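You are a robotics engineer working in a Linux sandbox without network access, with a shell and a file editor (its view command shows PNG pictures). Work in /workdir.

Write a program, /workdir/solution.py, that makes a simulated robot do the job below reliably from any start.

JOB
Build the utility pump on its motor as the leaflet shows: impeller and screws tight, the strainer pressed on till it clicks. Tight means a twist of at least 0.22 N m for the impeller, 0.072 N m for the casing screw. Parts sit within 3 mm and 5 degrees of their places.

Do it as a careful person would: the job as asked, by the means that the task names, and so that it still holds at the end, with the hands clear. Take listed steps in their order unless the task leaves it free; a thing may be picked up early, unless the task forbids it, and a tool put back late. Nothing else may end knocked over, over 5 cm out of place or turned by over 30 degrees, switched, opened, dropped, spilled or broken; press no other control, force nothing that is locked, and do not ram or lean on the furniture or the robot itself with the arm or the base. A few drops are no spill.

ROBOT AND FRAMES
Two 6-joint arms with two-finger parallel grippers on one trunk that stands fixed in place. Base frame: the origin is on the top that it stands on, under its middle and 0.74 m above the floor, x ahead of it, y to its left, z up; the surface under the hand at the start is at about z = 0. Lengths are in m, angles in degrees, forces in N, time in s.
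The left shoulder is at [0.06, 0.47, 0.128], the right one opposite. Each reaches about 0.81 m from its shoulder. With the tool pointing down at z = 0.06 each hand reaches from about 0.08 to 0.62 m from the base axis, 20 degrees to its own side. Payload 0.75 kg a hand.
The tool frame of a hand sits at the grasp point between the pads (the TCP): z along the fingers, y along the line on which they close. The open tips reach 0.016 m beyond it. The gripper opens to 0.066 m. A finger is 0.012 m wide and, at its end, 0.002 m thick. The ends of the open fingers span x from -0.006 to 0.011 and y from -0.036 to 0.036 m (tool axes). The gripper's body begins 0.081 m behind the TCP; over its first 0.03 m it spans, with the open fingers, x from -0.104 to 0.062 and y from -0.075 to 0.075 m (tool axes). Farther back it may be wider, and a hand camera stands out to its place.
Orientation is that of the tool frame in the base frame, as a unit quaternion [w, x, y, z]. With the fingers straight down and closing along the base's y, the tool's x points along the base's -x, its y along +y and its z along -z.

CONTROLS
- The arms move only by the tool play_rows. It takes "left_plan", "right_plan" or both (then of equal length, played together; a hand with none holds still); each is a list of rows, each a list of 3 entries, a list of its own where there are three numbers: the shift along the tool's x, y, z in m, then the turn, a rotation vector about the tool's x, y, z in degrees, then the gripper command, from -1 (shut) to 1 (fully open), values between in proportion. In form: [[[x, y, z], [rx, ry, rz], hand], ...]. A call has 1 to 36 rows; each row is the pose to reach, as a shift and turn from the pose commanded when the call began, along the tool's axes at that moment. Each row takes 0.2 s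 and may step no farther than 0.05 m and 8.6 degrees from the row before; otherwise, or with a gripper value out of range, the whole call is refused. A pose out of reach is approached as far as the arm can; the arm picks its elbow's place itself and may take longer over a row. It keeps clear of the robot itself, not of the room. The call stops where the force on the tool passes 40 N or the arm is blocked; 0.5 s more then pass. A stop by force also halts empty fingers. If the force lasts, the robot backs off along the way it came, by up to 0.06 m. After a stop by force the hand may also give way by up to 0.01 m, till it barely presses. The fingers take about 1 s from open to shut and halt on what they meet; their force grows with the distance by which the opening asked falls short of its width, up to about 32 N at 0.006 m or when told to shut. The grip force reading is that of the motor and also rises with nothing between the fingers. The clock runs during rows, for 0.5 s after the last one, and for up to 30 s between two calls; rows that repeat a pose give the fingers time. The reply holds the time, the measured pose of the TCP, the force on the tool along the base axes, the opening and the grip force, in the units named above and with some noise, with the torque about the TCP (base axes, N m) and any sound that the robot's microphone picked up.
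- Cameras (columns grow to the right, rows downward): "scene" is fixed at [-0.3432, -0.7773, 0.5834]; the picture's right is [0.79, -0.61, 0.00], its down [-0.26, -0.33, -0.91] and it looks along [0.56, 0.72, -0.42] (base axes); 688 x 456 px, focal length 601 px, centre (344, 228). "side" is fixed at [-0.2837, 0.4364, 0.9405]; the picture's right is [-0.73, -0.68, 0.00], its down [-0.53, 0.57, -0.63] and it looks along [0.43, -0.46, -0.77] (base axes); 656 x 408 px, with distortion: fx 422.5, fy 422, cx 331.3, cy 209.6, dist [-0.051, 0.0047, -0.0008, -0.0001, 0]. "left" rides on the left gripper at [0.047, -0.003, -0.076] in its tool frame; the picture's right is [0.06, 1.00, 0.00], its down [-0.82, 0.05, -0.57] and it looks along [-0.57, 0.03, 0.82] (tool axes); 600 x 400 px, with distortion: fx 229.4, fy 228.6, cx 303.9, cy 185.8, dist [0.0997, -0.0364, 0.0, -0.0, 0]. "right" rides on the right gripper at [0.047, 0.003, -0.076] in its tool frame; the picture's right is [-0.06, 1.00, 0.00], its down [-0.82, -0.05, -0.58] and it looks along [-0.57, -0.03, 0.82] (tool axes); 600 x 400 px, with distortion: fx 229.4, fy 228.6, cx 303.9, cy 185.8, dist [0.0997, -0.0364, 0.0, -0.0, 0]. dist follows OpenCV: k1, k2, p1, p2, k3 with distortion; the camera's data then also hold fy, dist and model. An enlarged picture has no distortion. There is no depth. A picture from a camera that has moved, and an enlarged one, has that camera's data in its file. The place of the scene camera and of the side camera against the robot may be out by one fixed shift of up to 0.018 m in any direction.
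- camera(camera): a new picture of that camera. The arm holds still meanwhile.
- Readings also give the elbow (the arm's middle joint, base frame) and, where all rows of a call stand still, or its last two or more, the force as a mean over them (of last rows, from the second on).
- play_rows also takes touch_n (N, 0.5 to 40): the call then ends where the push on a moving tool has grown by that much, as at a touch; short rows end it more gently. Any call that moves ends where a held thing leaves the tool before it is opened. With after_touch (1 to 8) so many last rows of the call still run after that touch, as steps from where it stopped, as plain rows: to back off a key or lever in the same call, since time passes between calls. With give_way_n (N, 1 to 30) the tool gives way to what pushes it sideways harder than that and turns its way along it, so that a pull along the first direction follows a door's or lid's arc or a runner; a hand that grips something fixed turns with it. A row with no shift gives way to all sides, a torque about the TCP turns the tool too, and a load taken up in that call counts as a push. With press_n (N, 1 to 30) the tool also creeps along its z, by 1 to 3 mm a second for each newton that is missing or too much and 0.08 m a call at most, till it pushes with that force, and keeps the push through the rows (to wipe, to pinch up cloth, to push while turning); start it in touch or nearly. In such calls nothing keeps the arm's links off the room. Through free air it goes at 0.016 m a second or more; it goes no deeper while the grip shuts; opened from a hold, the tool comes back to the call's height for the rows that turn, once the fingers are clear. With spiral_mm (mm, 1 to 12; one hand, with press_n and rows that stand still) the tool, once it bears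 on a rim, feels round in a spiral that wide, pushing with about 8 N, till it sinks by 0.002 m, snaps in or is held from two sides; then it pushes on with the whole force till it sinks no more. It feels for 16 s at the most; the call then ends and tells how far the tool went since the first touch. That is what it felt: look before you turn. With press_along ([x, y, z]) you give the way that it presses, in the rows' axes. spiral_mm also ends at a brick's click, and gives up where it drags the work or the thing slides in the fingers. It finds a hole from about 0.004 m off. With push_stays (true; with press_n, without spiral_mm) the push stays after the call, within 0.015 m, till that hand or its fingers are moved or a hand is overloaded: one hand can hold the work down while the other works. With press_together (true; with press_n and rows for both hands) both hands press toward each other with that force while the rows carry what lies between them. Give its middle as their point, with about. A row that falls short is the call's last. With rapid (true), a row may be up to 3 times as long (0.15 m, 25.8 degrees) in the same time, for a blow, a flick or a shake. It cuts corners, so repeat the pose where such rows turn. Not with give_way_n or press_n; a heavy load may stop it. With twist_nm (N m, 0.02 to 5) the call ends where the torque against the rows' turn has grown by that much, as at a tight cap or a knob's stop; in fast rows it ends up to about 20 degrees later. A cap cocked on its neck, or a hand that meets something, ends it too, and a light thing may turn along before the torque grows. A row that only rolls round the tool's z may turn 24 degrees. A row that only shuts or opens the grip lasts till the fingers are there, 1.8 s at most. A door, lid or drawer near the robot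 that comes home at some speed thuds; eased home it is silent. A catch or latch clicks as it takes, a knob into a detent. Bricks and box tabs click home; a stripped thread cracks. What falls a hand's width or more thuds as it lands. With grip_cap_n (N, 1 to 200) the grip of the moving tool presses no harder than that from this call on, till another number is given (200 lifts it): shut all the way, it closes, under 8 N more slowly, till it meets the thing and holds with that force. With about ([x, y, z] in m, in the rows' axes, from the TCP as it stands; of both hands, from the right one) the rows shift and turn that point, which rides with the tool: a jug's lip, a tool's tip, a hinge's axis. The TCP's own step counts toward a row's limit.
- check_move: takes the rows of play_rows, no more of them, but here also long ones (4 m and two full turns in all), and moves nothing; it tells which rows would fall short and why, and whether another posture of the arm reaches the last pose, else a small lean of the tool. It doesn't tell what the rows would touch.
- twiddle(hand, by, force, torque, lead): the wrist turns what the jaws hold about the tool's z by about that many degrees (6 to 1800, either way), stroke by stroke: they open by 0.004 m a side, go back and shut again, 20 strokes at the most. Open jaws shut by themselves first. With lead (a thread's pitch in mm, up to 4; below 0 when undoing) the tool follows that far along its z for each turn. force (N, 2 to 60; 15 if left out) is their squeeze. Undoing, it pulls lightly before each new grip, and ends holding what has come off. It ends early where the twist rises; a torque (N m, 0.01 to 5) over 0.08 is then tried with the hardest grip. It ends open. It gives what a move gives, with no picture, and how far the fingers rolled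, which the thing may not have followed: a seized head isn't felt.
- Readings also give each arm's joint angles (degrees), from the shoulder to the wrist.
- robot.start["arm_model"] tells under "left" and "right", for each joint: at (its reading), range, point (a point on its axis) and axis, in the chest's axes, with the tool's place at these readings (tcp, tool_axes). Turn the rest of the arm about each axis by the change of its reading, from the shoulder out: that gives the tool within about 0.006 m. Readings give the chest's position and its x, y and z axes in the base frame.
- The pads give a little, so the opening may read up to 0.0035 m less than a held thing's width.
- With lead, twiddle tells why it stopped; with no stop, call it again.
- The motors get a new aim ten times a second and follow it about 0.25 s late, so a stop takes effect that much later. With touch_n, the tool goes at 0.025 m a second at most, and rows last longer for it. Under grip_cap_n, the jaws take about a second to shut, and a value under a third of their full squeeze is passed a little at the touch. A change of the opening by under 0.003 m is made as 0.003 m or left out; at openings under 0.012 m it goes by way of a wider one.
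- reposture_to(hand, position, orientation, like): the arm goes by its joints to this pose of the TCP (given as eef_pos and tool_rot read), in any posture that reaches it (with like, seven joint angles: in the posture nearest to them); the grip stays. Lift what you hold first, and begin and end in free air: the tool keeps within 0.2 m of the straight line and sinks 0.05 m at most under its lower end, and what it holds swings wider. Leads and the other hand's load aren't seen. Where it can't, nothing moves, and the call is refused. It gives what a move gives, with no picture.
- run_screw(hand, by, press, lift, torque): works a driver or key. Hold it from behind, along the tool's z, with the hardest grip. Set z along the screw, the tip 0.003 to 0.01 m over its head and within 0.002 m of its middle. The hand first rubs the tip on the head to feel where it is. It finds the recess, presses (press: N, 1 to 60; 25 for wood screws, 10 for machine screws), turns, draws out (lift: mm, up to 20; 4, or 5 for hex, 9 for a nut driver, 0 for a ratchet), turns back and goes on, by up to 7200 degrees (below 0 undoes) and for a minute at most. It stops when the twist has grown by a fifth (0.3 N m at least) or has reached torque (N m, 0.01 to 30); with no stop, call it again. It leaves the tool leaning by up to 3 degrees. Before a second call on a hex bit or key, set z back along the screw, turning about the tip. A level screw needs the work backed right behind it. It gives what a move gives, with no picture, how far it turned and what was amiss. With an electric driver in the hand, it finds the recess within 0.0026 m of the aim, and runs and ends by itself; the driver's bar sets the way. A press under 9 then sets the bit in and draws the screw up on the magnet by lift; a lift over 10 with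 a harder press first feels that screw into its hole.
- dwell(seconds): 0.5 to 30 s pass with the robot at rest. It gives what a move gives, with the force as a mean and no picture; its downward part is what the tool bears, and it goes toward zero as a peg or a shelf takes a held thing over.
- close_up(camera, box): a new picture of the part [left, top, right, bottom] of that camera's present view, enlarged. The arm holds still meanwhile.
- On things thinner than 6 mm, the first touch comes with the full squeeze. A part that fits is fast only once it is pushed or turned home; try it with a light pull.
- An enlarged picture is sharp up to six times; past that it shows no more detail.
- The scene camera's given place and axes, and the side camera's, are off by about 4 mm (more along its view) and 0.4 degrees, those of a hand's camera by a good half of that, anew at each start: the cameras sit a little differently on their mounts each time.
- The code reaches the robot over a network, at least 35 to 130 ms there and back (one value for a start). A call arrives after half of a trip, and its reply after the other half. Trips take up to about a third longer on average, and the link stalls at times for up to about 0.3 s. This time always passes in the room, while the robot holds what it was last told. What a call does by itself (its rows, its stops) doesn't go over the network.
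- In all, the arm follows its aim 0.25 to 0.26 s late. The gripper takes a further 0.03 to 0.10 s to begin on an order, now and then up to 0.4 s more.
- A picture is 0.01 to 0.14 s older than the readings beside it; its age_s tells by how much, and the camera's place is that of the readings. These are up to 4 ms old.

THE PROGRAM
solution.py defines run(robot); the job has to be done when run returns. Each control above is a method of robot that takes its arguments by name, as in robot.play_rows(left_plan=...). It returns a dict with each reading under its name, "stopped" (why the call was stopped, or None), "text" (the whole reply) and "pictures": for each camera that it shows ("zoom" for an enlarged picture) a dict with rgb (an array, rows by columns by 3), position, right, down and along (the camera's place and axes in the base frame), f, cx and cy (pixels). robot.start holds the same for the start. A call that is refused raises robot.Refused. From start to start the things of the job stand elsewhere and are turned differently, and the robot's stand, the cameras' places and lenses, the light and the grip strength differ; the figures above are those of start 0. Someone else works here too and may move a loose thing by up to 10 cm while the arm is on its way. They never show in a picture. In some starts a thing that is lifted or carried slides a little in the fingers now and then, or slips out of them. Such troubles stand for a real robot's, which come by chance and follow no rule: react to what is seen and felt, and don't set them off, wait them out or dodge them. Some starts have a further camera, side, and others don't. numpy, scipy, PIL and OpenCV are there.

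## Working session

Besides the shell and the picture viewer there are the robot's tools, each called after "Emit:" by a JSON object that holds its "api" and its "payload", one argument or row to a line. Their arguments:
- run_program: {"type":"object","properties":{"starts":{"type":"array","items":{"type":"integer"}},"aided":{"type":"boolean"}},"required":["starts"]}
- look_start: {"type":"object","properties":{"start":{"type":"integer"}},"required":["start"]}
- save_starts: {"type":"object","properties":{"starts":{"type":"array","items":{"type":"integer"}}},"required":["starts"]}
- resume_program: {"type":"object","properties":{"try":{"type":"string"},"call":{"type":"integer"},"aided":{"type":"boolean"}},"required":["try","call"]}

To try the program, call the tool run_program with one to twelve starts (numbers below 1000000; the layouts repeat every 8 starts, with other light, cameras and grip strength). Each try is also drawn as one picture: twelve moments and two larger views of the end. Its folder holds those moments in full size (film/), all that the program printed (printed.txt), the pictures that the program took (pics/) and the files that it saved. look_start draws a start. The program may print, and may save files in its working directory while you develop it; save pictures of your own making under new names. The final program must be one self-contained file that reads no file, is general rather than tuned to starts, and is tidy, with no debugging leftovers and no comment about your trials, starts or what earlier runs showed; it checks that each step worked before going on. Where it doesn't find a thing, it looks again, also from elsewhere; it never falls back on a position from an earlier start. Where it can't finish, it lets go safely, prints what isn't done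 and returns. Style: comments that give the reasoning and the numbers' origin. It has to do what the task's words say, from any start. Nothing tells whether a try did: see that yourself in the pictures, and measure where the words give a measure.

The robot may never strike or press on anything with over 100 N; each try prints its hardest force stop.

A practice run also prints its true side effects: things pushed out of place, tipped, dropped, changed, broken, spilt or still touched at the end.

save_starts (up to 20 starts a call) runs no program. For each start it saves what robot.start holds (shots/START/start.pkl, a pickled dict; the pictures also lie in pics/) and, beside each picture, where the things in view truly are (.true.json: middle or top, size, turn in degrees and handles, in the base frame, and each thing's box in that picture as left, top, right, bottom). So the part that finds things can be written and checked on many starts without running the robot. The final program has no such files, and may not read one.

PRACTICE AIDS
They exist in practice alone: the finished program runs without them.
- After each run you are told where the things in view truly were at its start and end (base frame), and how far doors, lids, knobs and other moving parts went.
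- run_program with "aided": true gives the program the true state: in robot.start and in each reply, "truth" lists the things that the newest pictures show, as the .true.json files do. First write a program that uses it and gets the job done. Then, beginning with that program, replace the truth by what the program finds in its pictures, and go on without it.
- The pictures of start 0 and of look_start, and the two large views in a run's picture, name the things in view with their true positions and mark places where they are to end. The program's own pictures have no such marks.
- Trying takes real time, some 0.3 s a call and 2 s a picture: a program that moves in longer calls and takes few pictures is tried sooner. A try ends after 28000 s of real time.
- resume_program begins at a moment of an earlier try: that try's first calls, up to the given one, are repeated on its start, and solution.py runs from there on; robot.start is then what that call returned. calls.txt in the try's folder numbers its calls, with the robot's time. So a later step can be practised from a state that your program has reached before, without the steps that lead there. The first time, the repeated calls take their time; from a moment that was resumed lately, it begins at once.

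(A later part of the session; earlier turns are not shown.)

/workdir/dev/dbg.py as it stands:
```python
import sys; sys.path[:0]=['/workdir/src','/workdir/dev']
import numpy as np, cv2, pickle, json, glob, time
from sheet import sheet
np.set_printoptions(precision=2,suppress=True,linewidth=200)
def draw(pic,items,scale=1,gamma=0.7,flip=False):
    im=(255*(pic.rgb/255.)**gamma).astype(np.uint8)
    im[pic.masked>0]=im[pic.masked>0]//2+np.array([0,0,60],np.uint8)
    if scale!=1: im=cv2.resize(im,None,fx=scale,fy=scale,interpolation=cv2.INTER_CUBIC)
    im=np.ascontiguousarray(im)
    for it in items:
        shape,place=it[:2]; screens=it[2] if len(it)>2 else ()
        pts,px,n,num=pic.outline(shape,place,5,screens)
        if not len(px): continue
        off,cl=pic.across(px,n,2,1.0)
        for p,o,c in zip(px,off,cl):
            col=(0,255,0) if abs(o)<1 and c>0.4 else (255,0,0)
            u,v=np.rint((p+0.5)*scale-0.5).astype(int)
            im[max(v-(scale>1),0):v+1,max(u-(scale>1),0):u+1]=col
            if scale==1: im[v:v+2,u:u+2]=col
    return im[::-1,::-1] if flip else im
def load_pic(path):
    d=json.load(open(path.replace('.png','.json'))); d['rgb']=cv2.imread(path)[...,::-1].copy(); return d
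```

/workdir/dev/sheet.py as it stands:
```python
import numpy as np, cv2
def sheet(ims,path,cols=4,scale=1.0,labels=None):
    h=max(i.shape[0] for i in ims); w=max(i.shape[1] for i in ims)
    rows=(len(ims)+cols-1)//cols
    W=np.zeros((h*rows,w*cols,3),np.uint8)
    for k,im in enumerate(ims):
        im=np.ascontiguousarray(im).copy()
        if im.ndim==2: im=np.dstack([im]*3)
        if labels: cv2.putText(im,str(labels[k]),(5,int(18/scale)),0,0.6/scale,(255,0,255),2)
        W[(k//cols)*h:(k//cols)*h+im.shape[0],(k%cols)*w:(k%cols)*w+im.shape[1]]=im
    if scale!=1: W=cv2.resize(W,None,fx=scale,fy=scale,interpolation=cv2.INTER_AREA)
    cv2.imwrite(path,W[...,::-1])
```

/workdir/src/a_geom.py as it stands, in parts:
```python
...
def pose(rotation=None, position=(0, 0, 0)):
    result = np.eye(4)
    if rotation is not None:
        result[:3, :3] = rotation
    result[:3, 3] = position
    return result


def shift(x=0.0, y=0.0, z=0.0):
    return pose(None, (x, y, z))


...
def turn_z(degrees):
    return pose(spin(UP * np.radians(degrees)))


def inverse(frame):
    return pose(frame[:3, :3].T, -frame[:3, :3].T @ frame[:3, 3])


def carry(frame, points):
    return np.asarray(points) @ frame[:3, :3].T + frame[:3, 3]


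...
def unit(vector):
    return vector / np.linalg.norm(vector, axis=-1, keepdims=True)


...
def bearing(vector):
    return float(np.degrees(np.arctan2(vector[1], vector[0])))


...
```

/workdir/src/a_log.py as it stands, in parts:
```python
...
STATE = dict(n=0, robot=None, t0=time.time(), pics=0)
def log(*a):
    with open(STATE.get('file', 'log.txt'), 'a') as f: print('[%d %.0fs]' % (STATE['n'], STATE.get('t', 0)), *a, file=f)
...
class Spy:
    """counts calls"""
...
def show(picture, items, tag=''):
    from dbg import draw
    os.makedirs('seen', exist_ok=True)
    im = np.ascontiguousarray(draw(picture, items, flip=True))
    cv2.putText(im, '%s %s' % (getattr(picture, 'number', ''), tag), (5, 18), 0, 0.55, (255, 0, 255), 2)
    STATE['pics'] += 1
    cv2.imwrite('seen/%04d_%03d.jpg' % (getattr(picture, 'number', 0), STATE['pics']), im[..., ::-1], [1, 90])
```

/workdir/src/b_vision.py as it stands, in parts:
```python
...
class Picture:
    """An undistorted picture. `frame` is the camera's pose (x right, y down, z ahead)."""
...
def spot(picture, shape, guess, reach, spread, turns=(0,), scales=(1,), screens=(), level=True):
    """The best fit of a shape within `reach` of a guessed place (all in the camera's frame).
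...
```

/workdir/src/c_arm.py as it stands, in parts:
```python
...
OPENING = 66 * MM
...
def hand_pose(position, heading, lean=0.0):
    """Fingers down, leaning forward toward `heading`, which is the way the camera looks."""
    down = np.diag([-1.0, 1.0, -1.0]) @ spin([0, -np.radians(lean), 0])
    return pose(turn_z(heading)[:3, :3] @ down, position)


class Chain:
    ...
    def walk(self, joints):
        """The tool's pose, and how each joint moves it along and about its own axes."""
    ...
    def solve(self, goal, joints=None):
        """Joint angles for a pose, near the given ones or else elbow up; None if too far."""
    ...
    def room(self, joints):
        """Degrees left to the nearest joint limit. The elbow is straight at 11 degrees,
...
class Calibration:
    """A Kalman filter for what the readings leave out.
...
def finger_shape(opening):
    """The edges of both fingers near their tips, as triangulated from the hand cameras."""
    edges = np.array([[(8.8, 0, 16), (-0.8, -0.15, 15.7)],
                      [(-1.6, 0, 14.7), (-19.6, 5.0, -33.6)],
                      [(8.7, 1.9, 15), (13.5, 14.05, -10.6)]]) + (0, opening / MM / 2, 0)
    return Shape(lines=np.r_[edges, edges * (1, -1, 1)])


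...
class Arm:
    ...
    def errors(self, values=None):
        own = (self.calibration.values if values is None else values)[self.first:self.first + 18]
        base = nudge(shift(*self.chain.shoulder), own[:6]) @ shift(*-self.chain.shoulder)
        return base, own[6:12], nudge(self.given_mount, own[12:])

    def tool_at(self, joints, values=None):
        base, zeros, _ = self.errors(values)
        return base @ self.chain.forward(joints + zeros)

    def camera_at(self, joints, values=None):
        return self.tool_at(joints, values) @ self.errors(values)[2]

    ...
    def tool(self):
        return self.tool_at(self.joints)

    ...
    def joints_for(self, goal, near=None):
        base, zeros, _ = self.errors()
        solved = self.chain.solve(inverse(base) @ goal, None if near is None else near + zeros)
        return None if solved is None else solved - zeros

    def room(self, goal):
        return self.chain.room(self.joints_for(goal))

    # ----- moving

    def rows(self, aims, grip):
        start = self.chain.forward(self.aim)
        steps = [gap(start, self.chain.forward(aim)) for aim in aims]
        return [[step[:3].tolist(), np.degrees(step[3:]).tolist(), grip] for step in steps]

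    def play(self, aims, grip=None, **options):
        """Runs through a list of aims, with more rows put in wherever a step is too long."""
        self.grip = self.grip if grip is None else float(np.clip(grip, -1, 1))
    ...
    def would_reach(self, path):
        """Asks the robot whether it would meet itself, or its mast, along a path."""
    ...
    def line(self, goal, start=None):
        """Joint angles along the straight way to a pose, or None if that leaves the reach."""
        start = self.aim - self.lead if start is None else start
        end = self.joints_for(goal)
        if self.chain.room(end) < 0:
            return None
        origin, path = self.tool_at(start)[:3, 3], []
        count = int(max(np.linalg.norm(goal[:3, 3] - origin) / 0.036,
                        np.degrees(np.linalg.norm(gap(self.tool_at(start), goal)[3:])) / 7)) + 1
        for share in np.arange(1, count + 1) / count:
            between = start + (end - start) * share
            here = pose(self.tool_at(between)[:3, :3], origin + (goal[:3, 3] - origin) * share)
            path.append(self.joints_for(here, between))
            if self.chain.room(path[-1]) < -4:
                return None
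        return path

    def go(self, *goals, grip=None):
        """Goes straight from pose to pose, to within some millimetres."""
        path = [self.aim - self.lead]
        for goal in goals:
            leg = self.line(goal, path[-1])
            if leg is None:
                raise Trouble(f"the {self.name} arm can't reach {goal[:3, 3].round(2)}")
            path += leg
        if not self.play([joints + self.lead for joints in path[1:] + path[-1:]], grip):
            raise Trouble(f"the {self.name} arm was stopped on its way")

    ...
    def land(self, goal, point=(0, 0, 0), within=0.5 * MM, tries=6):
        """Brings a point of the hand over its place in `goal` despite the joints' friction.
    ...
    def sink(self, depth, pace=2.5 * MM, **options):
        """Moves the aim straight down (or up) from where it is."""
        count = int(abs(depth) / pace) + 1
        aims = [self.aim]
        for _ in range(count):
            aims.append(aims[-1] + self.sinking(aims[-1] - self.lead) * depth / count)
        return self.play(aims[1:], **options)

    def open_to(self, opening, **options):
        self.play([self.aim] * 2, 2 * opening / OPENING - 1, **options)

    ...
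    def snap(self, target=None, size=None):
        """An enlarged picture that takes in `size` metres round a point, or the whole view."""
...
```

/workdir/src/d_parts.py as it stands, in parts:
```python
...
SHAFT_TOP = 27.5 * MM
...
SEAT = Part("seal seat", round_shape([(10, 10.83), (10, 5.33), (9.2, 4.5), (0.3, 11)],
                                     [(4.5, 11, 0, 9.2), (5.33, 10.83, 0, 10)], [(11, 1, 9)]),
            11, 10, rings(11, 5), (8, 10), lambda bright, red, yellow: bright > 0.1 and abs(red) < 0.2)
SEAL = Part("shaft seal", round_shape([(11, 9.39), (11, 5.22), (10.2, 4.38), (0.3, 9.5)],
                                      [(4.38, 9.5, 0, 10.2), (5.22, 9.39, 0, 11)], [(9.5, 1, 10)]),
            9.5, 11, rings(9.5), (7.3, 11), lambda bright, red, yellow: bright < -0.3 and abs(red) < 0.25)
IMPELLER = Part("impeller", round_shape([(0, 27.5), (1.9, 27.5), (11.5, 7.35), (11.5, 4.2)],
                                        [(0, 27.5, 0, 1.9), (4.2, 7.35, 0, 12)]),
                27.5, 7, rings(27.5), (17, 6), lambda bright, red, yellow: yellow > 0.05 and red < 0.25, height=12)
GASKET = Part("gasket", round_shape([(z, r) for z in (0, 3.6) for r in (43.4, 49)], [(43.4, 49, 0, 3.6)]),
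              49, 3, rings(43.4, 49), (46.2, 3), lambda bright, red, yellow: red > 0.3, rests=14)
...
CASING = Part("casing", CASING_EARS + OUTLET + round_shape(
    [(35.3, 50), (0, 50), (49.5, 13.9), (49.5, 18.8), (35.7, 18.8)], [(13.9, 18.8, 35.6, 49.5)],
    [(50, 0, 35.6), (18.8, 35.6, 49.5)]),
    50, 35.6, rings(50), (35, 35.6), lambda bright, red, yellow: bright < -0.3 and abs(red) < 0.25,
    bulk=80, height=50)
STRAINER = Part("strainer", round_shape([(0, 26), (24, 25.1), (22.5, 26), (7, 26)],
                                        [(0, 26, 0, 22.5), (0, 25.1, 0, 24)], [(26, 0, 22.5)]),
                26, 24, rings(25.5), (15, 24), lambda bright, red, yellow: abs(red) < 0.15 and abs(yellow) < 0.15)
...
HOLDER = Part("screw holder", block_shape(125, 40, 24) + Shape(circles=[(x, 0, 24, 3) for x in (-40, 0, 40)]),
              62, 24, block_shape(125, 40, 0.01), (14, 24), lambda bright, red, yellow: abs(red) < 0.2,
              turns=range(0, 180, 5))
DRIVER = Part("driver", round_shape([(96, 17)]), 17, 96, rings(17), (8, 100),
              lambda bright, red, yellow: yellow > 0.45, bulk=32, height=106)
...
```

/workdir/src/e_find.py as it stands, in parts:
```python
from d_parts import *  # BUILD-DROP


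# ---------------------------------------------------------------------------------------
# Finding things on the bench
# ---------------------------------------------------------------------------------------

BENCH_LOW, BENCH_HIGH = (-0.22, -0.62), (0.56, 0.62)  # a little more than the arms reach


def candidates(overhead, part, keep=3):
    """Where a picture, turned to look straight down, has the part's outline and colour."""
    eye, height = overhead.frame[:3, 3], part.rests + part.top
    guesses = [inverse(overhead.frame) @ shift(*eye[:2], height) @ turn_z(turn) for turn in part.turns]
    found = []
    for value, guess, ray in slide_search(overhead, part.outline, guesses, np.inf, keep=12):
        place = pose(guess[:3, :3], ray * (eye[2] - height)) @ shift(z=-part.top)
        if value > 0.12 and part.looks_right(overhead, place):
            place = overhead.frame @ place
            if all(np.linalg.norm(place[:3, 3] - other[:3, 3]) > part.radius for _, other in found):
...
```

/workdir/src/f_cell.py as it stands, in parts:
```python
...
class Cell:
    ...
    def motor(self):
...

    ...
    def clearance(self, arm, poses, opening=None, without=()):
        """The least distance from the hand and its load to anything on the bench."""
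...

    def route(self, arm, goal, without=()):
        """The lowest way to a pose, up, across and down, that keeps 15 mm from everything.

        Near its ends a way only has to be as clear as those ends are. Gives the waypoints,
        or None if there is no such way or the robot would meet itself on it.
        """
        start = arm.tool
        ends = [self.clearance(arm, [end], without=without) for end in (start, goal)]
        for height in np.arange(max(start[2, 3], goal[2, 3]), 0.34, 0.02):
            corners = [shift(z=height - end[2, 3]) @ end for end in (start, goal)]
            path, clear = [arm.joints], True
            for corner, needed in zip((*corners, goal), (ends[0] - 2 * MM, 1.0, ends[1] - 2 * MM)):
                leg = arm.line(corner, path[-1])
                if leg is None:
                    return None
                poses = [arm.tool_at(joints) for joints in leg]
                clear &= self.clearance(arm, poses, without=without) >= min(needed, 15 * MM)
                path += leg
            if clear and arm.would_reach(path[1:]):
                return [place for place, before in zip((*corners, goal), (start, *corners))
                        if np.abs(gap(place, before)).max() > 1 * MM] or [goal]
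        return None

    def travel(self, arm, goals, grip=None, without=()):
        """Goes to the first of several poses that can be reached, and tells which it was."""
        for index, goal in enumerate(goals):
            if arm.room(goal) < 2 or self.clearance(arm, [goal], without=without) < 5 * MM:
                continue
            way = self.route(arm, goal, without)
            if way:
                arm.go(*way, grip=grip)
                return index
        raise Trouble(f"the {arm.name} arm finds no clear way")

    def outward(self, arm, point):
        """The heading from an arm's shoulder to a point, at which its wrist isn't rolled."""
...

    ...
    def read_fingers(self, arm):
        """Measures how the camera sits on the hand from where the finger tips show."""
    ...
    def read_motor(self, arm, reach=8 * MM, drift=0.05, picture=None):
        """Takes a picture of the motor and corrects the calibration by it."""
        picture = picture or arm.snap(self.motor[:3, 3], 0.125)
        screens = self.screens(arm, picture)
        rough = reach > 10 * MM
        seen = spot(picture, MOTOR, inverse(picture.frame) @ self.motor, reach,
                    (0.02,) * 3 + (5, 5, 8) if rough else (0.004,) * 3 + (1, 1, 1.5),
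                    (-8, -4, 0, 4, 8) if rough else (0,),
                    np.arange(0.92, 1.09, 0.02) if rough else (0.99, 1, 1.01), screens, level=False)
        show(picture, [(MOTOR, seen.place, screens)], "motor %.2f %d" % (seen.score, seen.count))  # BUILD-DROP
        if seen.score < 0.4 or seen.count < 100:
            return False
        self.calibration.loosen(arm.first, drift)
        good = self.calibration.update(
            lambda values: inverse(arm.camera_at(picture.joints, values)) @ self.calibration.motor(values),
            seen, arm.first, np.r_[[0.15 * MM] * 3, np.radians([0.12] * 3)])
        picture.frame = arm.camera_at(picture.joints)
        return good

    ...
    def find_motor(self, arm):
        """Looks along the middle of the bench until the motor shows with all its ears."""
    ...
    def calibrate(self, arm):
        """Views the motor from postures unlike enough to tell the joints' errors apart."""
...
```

View /workdir/v/a.png

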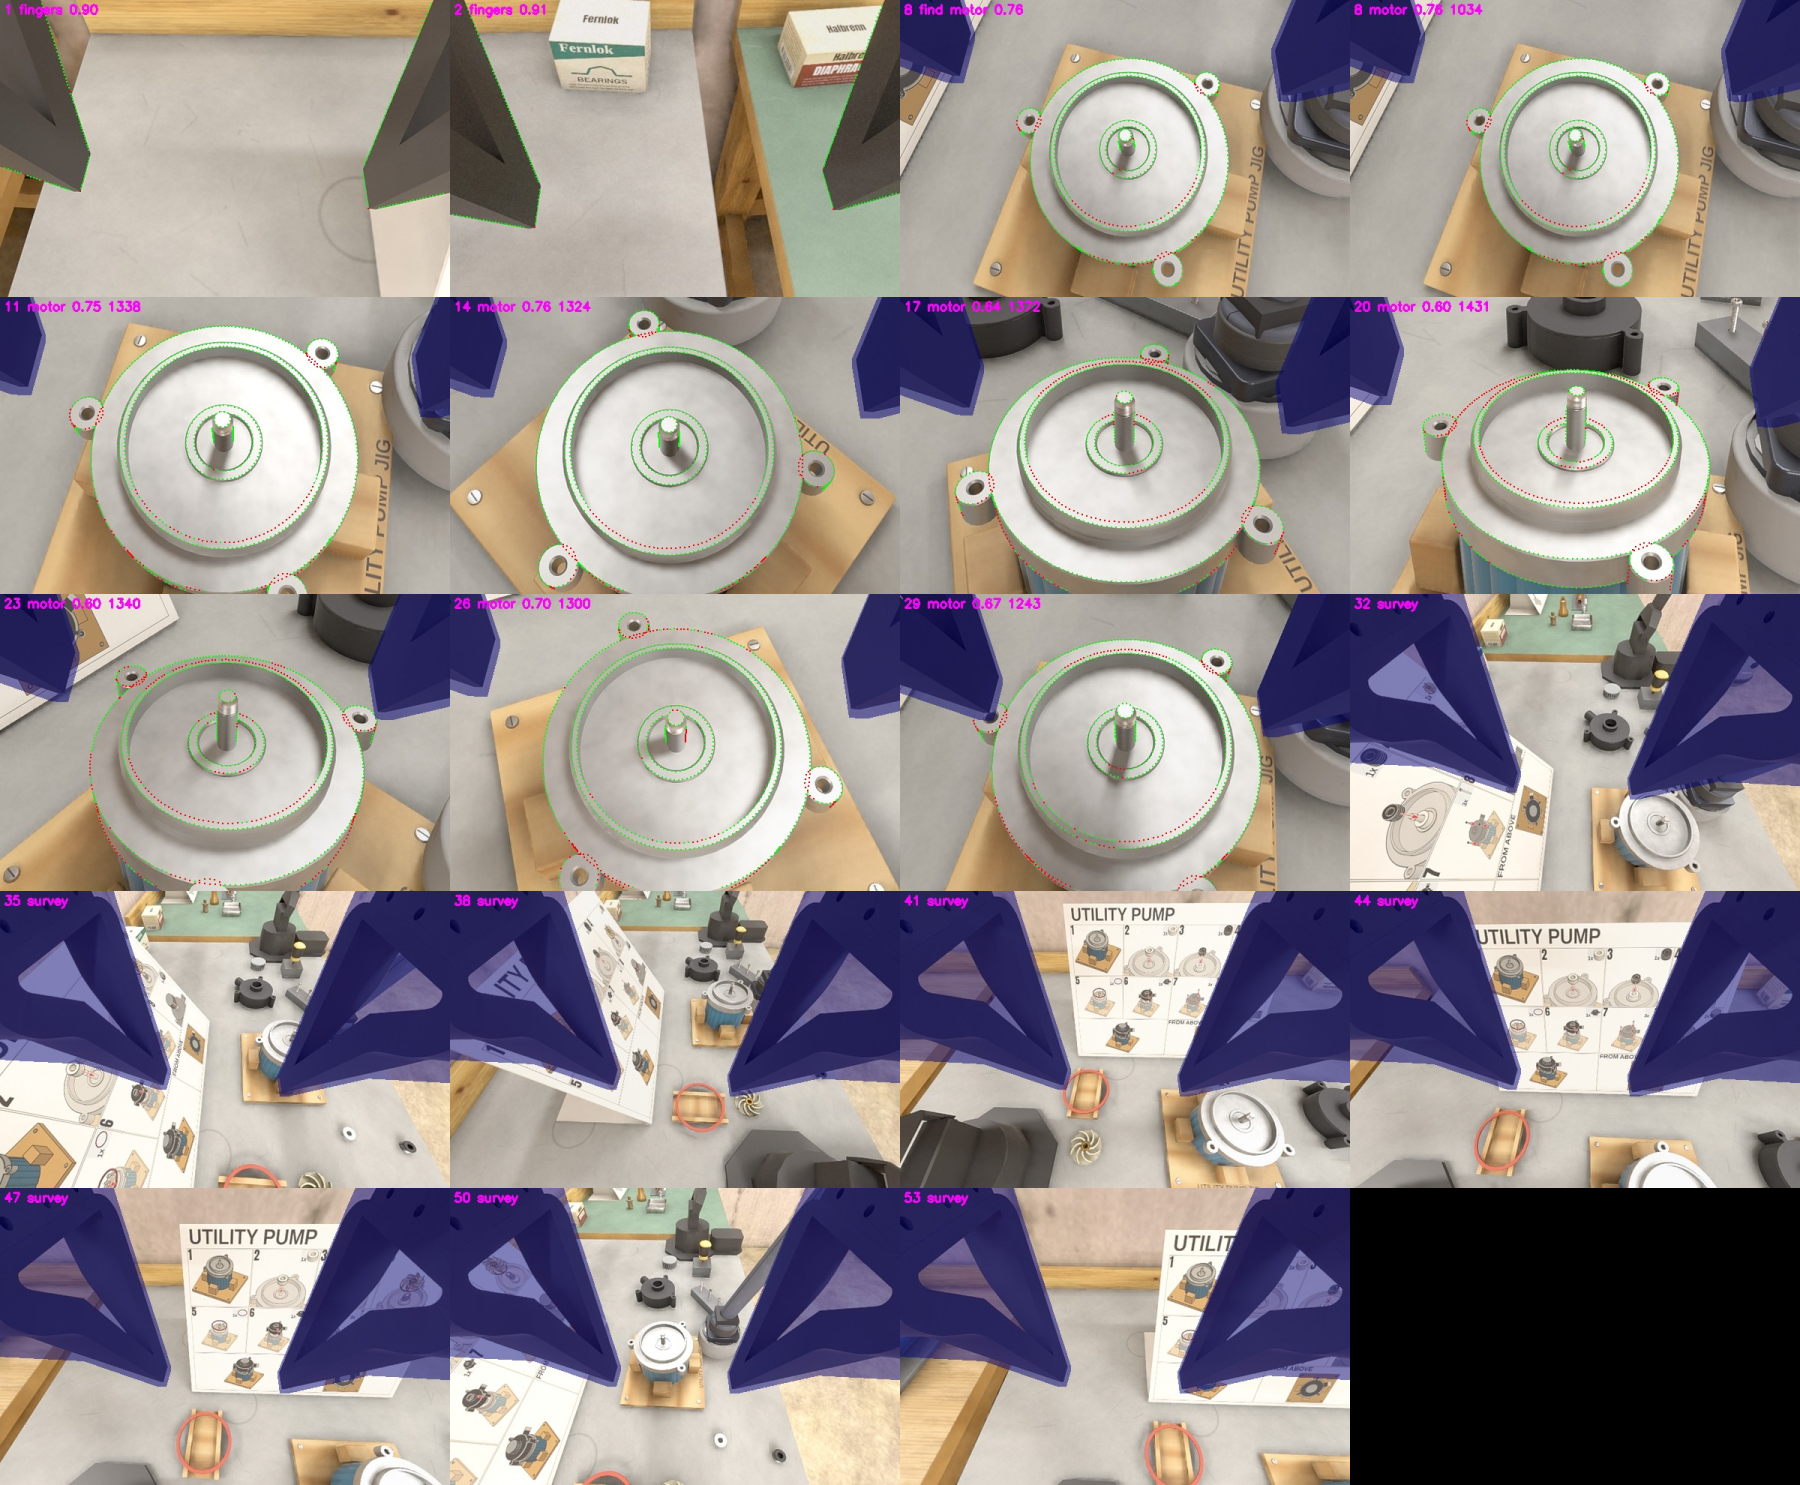

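```bash
cd /workdir/dev; cat > kept.py <<'E'
from dbg import *
from f_cell import *
def load(path):
    d=pickle.load(open(path,'rb')); rgb=cv2.imdecode(d['png'],1); F=d['frame']
    p=Picture(dict(rgb=rgb,f=d['f'],cx=d['centre'][0]+.5,cy=d['centre'][1]+.5,position=F[:3,3],right=F[:3,0],down=F[:3,1],along=F[:3,2]))
    p.masked=np.unpackbits(d['masked'])[:rgb.shape[0]*rgb.shape[1]].reshape(rgb.shape[:2]); p.joints=d['joints']; p.d=d; p.number=int(path[-8:-4]); return p
def kp(run,n): return load(glob.glob('/workdir/runs/%s*/kept/%04d.pkl'%(run,n))[0])
class FakeRobot:
    def __init__(s,n): s.start=pickle.load(open('/workdir/shots/%d/start.pkl'%n,'rb'))
E
cat > t12.py <<'E'
from kept import *
out={}
for s in range(16,24):
    fs=sorted(glob.glob(f'../runs/012_start{s}/kept/*.pkl')); P=[load(f) for f in fs]
    cal=Calibration(); cal.values=P[-1].d['values']; M=cal.motor()
    o=[]
    for p in P:
        if p.number<=2:
            p.masked[:]=0; f=spot(p,finger_shape(p.d['opening']),inverse(p.d['mount']),8*MM,(4*MM,)*3+(.3,)*3,scales=np.arange(0.9,1.11,0.02),level=False); o.append(('f',p.d['hand'],p.joints,f.place,f.weight,p.number)); continue
        if p.f<300: continue
        f=spot(p,MOTOR,inverse(p.frame)@M,0.03,(0.02,)*3+(5,5,8),(-4,0,4),np.arange(0.92,1.09,0.02),level=False)
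        if f.score>0.4: o.append(('m',p.d['hand'],p.joints,f.place,f.weight,p.number))
    out[s]=(o,cal.values)
pickle.dump(out,open('obs12.pkl','wb'))
E
python3 t12.py
```

```text
(no output)
```

Emit:
{"api": "save_starts", "payload": {
  "starts": [16,17,18,19,20,21,22,23]
}}

```text
shots/16: start.pkl, pics/000_scene.true.json, pics/000_right.true.json, pics/000_left.true.json, pics/000_side.true.json
shots/17: start.pkl, pics/000_scene.true.json, pics/000_right.true.json, pics/000_left.true.json, pics/000_side.true.json
shots/18: start.pkl, pics/000_scene.true.json, pics/000_right.true.json, pics/000_left.true.json, pics/000_side.true.json
shots/19: start.pkl, pics/000_scene.true.json, pics/000_right.true.json, pics/000_left.true.json, pics/000_side.true.json
shots/20: start.pkl, pics/000_scene.true.json, pics/000_right.true.json, pics/000_left.true.json, pics/000_side.true.json
shots/21: start.pkl, pics/000_scene.true.json, pics/000_right.true.json, pics/000_left.true.json, pics/000_side.true.json
shots/22: start.pkl, pics/000_scene.true.json, pics/000_right.true.json, pics/000_left.true.json, pics/000_side.true.json
shots/23: start.pkl, pics/000_scene.true.json, pics/000_right.true.json, pics/000_left.true.json, pics/000_side.true.json
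```

```bash
cd /workdir/dev; cat > t13.py <<'E'
from kept import *
from scipy.optimize import least_squares
O=pickle.load(open('obs12.pkl','rb'))
sig=np.sqrt(np.diag(Calibration().doubt))[:18]
def levers(arm,q):
    T,J=arm.chain.walk(q)
    # height gained by hand's centre of mass per radian of each joint
    com=np.array([-0.01,0,-0.11]); return T[2,:3]@(J[:3]+np.cross(J[3:].T,com).T)
for mode in ('none','grav','grav+scale'):
  allr=[];ks=[];table=[]
  for s,(obs,vals) in O.items():
    for name in ('left','right'):
        cal=Calibration(); arm=Arm(FakeRobot(s),name,cal); ob=[o for o in obs if o[1]==name]; F=arm.first
        LV=[levers(arm,o[2]) for o in ob]; L0=np.mean(LV[1:],0)
        def res(x,raw=False):
            v=np.zeros(40); v[F:F+18]=x[:18]; v[36:]=x[18],x[19],0.1,x[20]; r=[]
            for o,l in zip(ob,LV):
                if o[0]=='f':
                    if not raw: r.append(gap(inverse(arm.errors(v)[2]),o[3])/np.r_[[0.0003]*3,[0.02]*3])
                    continue
                q=o[2]-(x[21:27]*(l-L0) if mode!='none' else 0)
                p=o[3].copy(); p[:3,3]*=1+(x[27] if 'scale' in mode else 0)
                g=gap(inverse(arm.camera_at(q,v))@cal.motor(v),p)
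                r.append(g if raw else np.linalg.solve(np.linalg.cholesky(np.linalg.inv(o[4])+np.diag(np.r_[[0.15*MM]*3,np.radians([0.12]*3)]**2)),g))
            if raw: return np.array(r)*np.r_[[1e3]*3,[57.3]*3]
            return np.r_[np.concatenate(r),x[:18]/sig,x[21:27]/0.3,x[27]/0.01]
        x=np.r_[vals[F:F+18],vals[36],vals[37],vals[39],np.zeros(7)]
        r=least_squares(res,x,x_scale=np.r_[sig,.01,.01,.01,[.1]*6,.01]); R=res(r.x,True); allr.append(R); ks.append(np.r_[r.x[21:27],r.x[27]*100])
        if mode=='none' and name=='right' and s in (16,23): print(s,'\n',np.c_[R,np.degrees([o[2] for o in ob[1:]])])
  print(mode,'rms',np.sqrt(np.mean(np.vstack(allr)**2,0)))
  if mode!='none': print(np.array(ks))
E
python3 t13.py
```

```text
16 
 [[ -0.09  -0.45   0.91  -0.45   0.2    0.03  77.59  14.28  67.03  -1.03  90.64   0.93]
 [ -0.07   0.16  -0.07  -0.22  -0.15  -0.22  86.84  26.82  49.36  -8.73  99.84  65.25]
 [  0.09   0.1    0.24  -0.25   0.12  -0.1   87.02  11.48  84.27 -12.92  69.1   38.95]
 [  0.3   -0.16  -0.19   0.66   0.    -0.25  78.55  -7.45 105.94  -0.5   51.14  -0.74]
 [  0.07  -0.14   0.02  -0.13  -0.02   0.2   69.27   9.41  85.3   13.34  68.4  -43.43]
 [ -0.13   0.02  -0.03  -0.1   -0.19   0.14  74.54  33.71  35.82   0.55 109.35 -65.33]
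 [ -0.17   0.39  -0.67   0.29   0.07   0.33  77.66  25.14  63.72   0.56  86.06  -2.59]]
23 
 [[ -0.16  -0.15   0.44  -0.56   0.23  -0.01  78.14  30.25  40.1   -0.45 110.4    0.63]
 [  0.07   0.01  -0.28   0.02  -0.23  -0.21  86.14  28.21  48.71 -10.41  99.66  67.29]
 [ -0.17  -0.08   0.4   -0.23   0.15  -0.02  86.24  13.2   80.86 -14.47  70.44  43.28]
 [  0.09  -0.14  -0.08   0.64  -0.12  -0.3   79.01  -6.05 104.18  -2.72  51.6    3.39]
 [ -0.12  -0.02   0.01  -0.08   0.02   0.25  70.16  10.53  83.16  11.56  68.94 -39.38]
 [  0.09   0.02  -0.14  -0.18   0.25   0.32  75.26  34.45  34.45  -1.28 110.18 -61.02]
 [  0.19   0.37  -0.33   0.15  -0.17   0.01  77.66  27.11  60.23  -1.42  87.71   0.58]]
none rms [0.13 0.17 0.25 0.4  0.14 0.15]
grav rms [0.13 0.14 0.2  0.39 0.13 0.14]
[[-0.   -0.02 -0.03 -0.04  0.01  0.01  0.  ]
 [ 0.   -0.05 -0.05 -0.12 -0.06  0.01  0.  ]
 [ 0.   -0.01 -0.05 -0.02 -0.01  0.01  0.  ]
 [ 0.    0.   -0.03  0.01 -0.02  0.03  0.  ]
 [-0.   -0.02 -0.04 -0.06  0.03 -0.01  0.  ]
 [-0.   -0.01 -0.03 -0.08 -0.09  0.04  0.  ]
 [ 0.   -0.   -0.05  0.04  0.05 -0.    0.  ]
 [-0.   -0.    0.   -0.02 -0.1   0.04  0.  ]
 [-0.   -0.01 -0.06 -0.01  0.05  0.01  0.  ]
 [ 0.   -0.04 -0.06 -0.07  0.01 -0.    0.  ]
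 [ 0.   -0.03 -0.1  -0.11  0.   -0.07  0.  ]
 [-0.   -0.02 -0.03 -0.04 -0.05  0.01  0.  ]
 [ 0.    0.01 -0.02  0.01  0.03 -0.02  0.  ]
 [ 0.   -0.   -0.01 -0.06 -0.05 -0.    0.  ]
 [-0.   -0.02 -0.01 -0.09 -0.02  0.05  0.  ]
 [-0.   -0.04  0.04 -0.1  -0.05 -0.01  0.  ]]
grav+scale rms [0.13 0.13 0.19 0.4  0.13 0.14]
[[ 0.    0.01  0.04  0.03  0.    0.02  0.6 ]
 [-0.   -0.04 -0.02 -0.08 -0.06  0.01  0.34]
 [-0.   -0.   -0.02  0.01 -0.02  0.02  0.24]
 [-0.    0.01 -0.02  0.03 -0.02  0.03  0.17]
 [-0.    0.01  0.06 -0.01 -0.02 -0.01  0.55]
 [ 0.    0.    0.01 -0.03 -0.07  0.04  0.38]
 [ 0.    0.01 -0.    0.08  0.04  0.    0.39]
 [-0.   -0.01 -0.01 -0.04 -0.11  0.04 -0.18]
 [ 0.    0.03  0.03  0.09  0.04  0.04  0.77]
 [ 0.   -0.01  0.03  0.04  0.05  0.    1.03]
 [-0.    0.02  0.11  0.   -0.08 -0.05  1.25]
 [-0.   -0.01 -0.01 -0.01 -0.03  0.01  0.3 ]
 [ 0.    0.01 -0.02  0.01  0.03 -0.02  0.04]
 [ 0.    0.    0.01 -0.04 -0.04 -0.    0.23]
 [ 0.   -0.    0.03 -0.04 -0.02  0.05  0.38]
 [-0.   -0.02  0.09 -0.04 -0.04 -0.02  0.72]]
```

```bash
cd /workdir/dev; cat > t14.py <<'E'
from kept import *
O=pickle.load(open('obs12.pkl','rb')); ims=[]
for s,n in ((18,20),(23,67)):
    o=[o for o in O[s][0] if o[5]==n][0]; p=kp(f'012_start{s}',n); ims.append(draw(p,[(MOTOR,o[3])],scale=3,gamma=1,flip=True)[100:1188,200:1650])
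sheet(ims,'../v/a.png',1,1)
E
python3 t14.py
```

```text
(no output)
```

View /workdir/v/a.png

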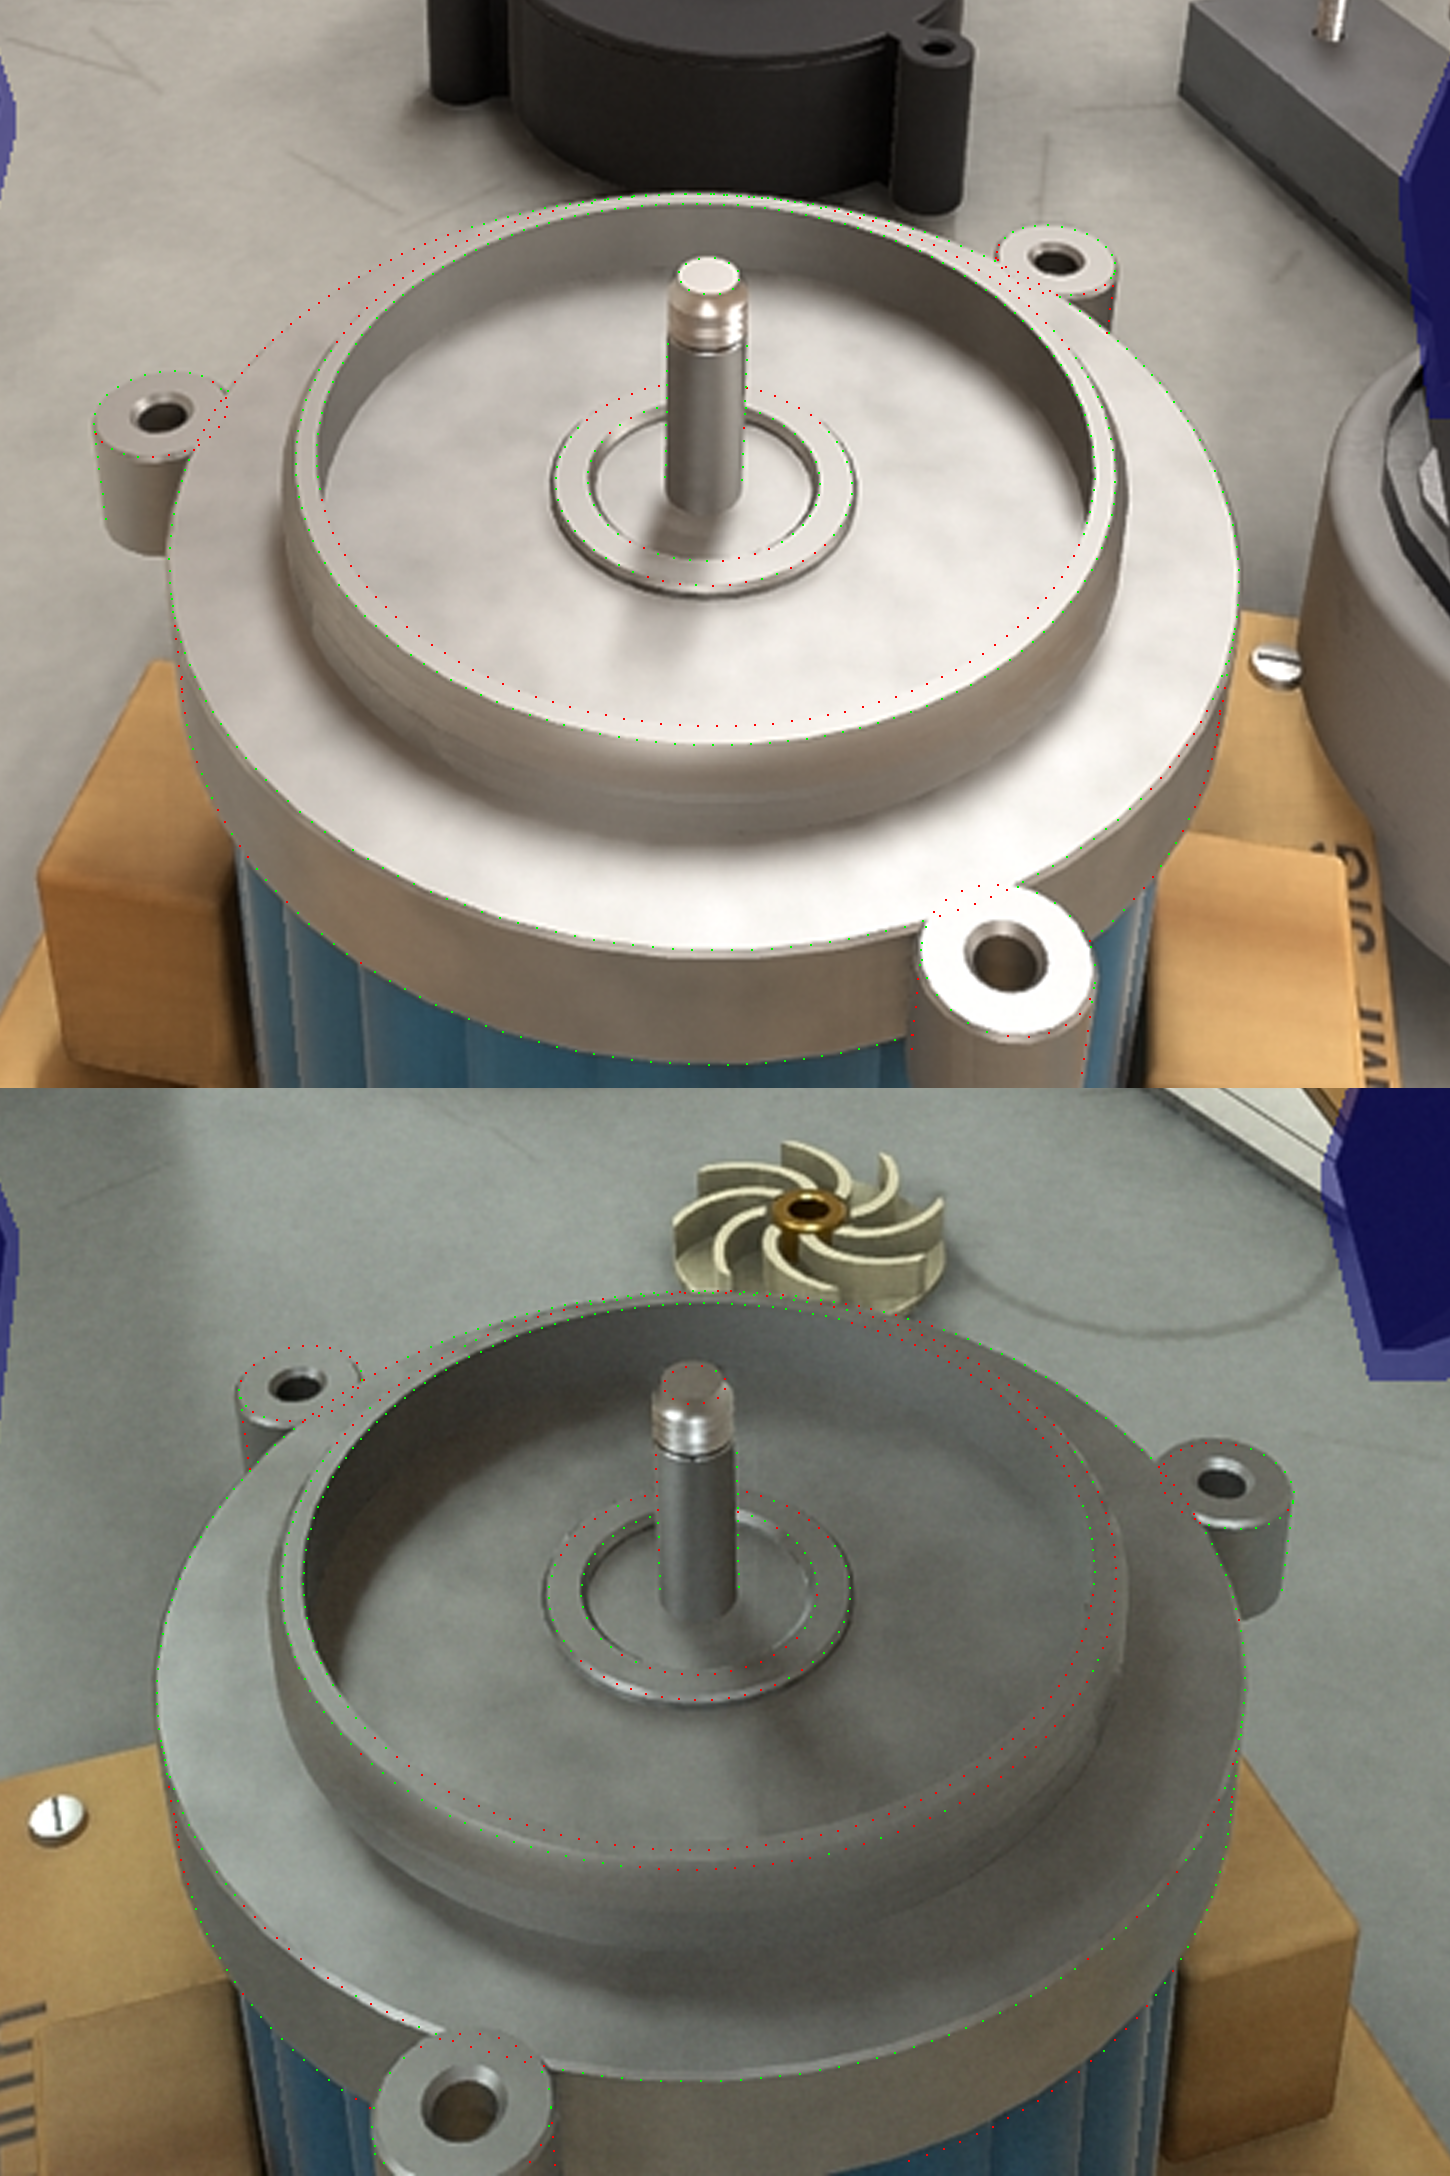

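```bash
cd /workdir; python3 - <<'E'
s=open('src/f_cell.py').read()
i=s.index('    def route('); j=s.index('    def travel(')
s=s[:i]+'''    def route(self, arm, goal, without=()):
        """The lowest way to a pose, straight or up, across and down, that keeps 15 mm from
        everything (or as much as its ends do) and on which the robot doesn't meet itself."""
        start = arm.tool
        ends = [min(self.clearance(arm, [end], without=without) - 2 * MM, 15 * MM) for end in (start, goal)]
        ways = [([goal], [max(ends)])]
        for height in np.arange(min(start[2, 3], goal[2, 3]) + 0.02, 0.33, 0.025):
            corners = [arm.within_reach(shift(z=max(0, height - end[2, 3])) @ end) for end in (start, goal)]
            ways.append(([*corners, goal], [ends[0], 15 * MM, ends[1]]))
        # The mast stands at the origin, so a detour ahead of it may be the only way.
        for ahead in (0.16, 0.24):
            corner = pose(goal[:3, :3], (ahead, (start[1, 3] + goal[1, 3]) / 2, 0.24))
            ways.append(([ways[-3][0][0], arm.within_reach(corner), ways[-3][0][-2], goal],
                         [ends[0], 15 * MM, 15 * MM, ends[1]]))
        asked = 0
        for corners, needs in ways:
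            path = [arm.joints]
            for corner, needed in zip(corners, needs):
                leg = arm.line(corner, path[-1])
                if leg is None or (len(leg) > 1 and self.clearance(
                        arm, [arm.tool_at(joints) for joints in leg], without=without) < needed):
                    break
                path += leg
            else:
                # Low ways that differ by a little would all meet the robot alike.
                asked += 1
                if (asked == 1 or asked % 3 == 0 or len(corners) > 3) and arm.would_reach(path[1:]):
                    return corners
        return None

'''+s[j:]
s=s.replace("np.radians([0.12] * 3)","np.radians([0.35, 0.35, 0.15])")
open('src/f_cell.py','w').write(s)
s=open('src/c_arm.py').read()
s=s.replace('''    # ----- moving
''','''    def within_reach(self, goal):
        """A waypoint, drawn in toward the shoulder as far as the arm needs."""
        inward = unit((self.chain.shoulder - goal[:3, 3]) * (1, 1, 0))
        for drawn in np.arange(0, 0.2, 0.02):
            if self.room(shift(*inward * drawn) @ goal) > 1:
                return shift(*inward * drawn) @ goal
        return goal

    # ----- moving
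''')
s=s.replace('''            path += leg
        if not self.play(''','''            if np.abs(leg[-1] - path[-1]).max() > 1e-3 or len(path) == 1:
                path += leg
        if not self.play(''')
s=s.replace('''            if self.chain.room(path[-1]) < -4:''','''            if self.chain.room(path[-1]) < min(-4, self.chain.room(start) - 2):''')
s=s.replace('''    def open_to(self''','''    def sink_to(self, height, point=(0, 0, 0), within=0.6 * MM, **options):
        """Lowers a point of the hand to a height, in free air. The last bit is read first."""
        for short in (1.2 * MM, 0, 0):
            left = carry(self.tool, point)[2] - height
            if left > within + short:
                self.sink(left - short, 5 * MM, **options)

    def rise(self, height):
        """Goes straight up. The first few millimetres only take up the joints' friction."""
        self.sink(-height - 4 * MM, 12 * MM)

    def open_to(self''')
open('src/c_arm.py','w').write(s)
E
cat > src/g_hands.py <<'E'
from f_cell import *  # BUILD-DROP


# ---------------------------------------------------------------------------------------
# Taking and placing
# ---------------------------------------------------------------------------------------

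PAD = np.array([3.5, 0, 12]) * MM  # the middle of the pads' last 8 mm, in the tool's frame
TIP_CORNERS = np.array([(8.8, 0, 16), (-0.8, 0, 15.7)]) * MM
HEADINGS = sorted(range(-135, 136, 15), key=abs)


def grip_pose(point, heading, lean, pad=PAD):
    """The hand with its pads on the upright line through a point, and its tips at its height."""
    result = hand_pose((0, 0, 0), heading, lean)
    result[:3, 3] = point - np.r_[carry(result, pad)[:2], carry(result, TIP_CORNERS)[:, 2].min()]
    return result


def upright(place):
    return shift(*place[:3, 3]) @ turn_z(bearing(place[:3, 0]))


class Hands(Cell):
    def locate(self, arm, shape, guess, size, reach=10 * MM, spread=(0.005, 0.005, 0.003, 0.5, 0.5, 0.1),
               turns=(0,), screens=(), picture=None, middle=0.0):
        """Fits a shape near its guessed pose in a close picture; the fit's place is in the world."""
        picture = picture or arm.snap(carry(guess, (0, 0, middle)), size)
        screens = [(hider, inverse(picture.frame) @ place) for hider, place in screens]
        seen = spot(picture, shape, inverse(picture.frame) @ guess, reach, spread, turns, (0.98, 1, 1.02), screens)
        show(picture, [(shape, seen.place, screens)], "%.2f %d" % (seen.score, seen.count))  # BUILD-DROP
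        seen.place, seen.picture = picture.frame @ seen.place, picture
        log("  locate %.2f %d" % (seen.score, seen.count), gap(guess, seen.place)[:3] / MM, np.degrees(gap(guess, seen.place)[3:]))  # BUILD-DROP
        return seen
E
cat > dev/sess.py <<'E'
import sys; sys.path[:0]=['/workdir/src','/workdir/dev']
import pickle,os,glob,importlib,copyreg
from a_log import *
import d_parts
def _part(n): return getattr(d_parts,n)
def _red(p): return _part,([k for k,v in vars(d_parts).items() if v is p][0],)
copyreg.pickle(d_parts.Part,_red)
def save(c,tag,**extra):
    r=c.robot; c.robot=None
    for a in c.arms: a.robot=None
    pickle.dump((c,STATE['n'],extra),open('ck_%s.pkl'%tag,'wb')); log('CHECKPOINT',tag,'call',STATE['n']); print('checkpoint',tag,'call',STATE['n'])
    c.robot=r
    for a in c.arms: a.robot=r
def restore(robot,run,tag,cls=None):
    c,n,extra=pickle.load(open(glob.glob('/workdir/runs/%s*/ck_%s.pkl'%(run,tag))[0],'rb')); STATE['n']=n
    if cls: c.__class__=cls
    c.robot=robot
    for a in c.arms: a.robot=robot
    return c
def truth(robot,name):
    import numpy as np
    return [(np.array(t['centre']),t['yaw'],t['tilt']) for t in robot.truth if t['name']==name]
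E
cat > solution.py <<'E'
import sys; sys.path[:0]=['/workdir/src','/workdir/dev']
from g_hands import *
from sess import *
NAMES={SEAT:'seal seat',SEAL:'shaft seal',IMPELLER:'impeller',GASKET:'casing gasket',CASING:'volute casing',STRAINER:'inlet strainer',DRIVER:'stubby screwdriver'}
def run(robot):
    robot=Spy(robot); c=Hands(robot); L,R=c.arms
    for p,n in NAMES.items():
        P,yaw,_=truth(robot,n)[0]; c.places[p]=shift(P[0],P[1],p.rests)@turn_z(yaw+90)
    c.places[HOLDER]=shift(0.027,-0.154,0)@turn_z(-76)
    for a in c.arms: c.read_fingers(a)
    c.find_motor(L); c.calibrate(L); c.travel(L,[hand_pose((0.22,0.3,0.25),-45)])
    c.calibrate(R); c.travel(R,[hand_pose((0.22,-0.3,0.25),45)])
    save(c,'cal')
    a=L
    for part,foot in ((SEAT,0),(SEAL,0.010)):
        P=c.places[part][:3,3]; out=c.outward(a,P)
        a.grip=2*(2*part.radius+0.024)/OPENING-1
        gs=[grip_pose(P+UP*0.003,out+h,0) for h in HEADINGS]
        k=c.travel(a,[shift(z=0.04)@g for g in gs],without=(part,)); h=out+HEADINGS[k]
        seen=c.locate(a,part.shape,c.places[part],0.05,0.02); P=seen.place[:3,3]; log(P*1000)
        g=grip_pose(P+UP*0.003,h,0)
        a.land(shift(z=0.011)@g,within=0.001)
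        seen=c.locate(a,part.shape,upright(seen.place),0.04); P=seen.place[:3,3]; log(P*1000)
        g=grip_pose(P+UP*0.003,h,0)
        a.sink_to(g[2,3]); log('at grasp',gap(g,a.tool)[:3]*1000,a.force)
        a.open_to(0); log('shut',a.opening,a.reply['left_gripper_force'],gap(g,a.tool)[:3]*1000,a.force)
        held=inverse(a.tool)@upright(seen.place); held[1,3]=0
        a.rise(0.03)
        seen=c.locate(a,part.shape,a.tool@held,0.035,0.004,(0.002,0.001,0.002,2,2,.1)); held=inverse(a.tool)@seen.place; log('held',held[:3,3]*1000,held[:3,2])
        c.loads[a.name]=(part,held); del c.places[part]
        M=c.motor[:3,3]; out=c.outward(a,M)
        def over(z):
            T=hand_pose((0,0,0),out,0); T[:3,3]=c.motor[:3,3]+UP*z-carry(T,held[:3,3]); return T
        c.travel(a,[over(0.05)]); c.read_motor(a)
        a.land(over(SHAFT_TOP+0.004),held[:3,3],0.0006); c.read_motor(a)
        seen=c.locate(a,part.shape,a.tool@held,0.035,0.004,(0.002,0.001,0.002,2,2,.1)); log('part over motor',(inverse(c.motor)@seen.place)[:3,3]*1000)
        for i in range(16):
            a.sink(0.0025); p=(inverse(c.motor)@a.tool@held)[:3,3]; log('sink',p*1000,a.force)
            if i==0: F0=a.force[2]
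            if a.force[2]-F0>12: break
        c.locate(a,part.shape,a.tool@held,0.05,0.004,(0.002,0.001,0.002,2,2,.1))
        a.open_to(2*part.radius+0.012); del c.loads[a.name]; a.rise(0.04); c.read_motor(a)
        seen=c.locate(a,part.shape,c.motor@shift(z=foot),0.05); log('placed',(inverse(c.motor)@seen.place)[:3,3]*1000,truth(robot,NAMES[part]))
        c.built.append((part.shape,shift(z=foot)))
    save(c,'seals')
E
```

```text
(no output)
```

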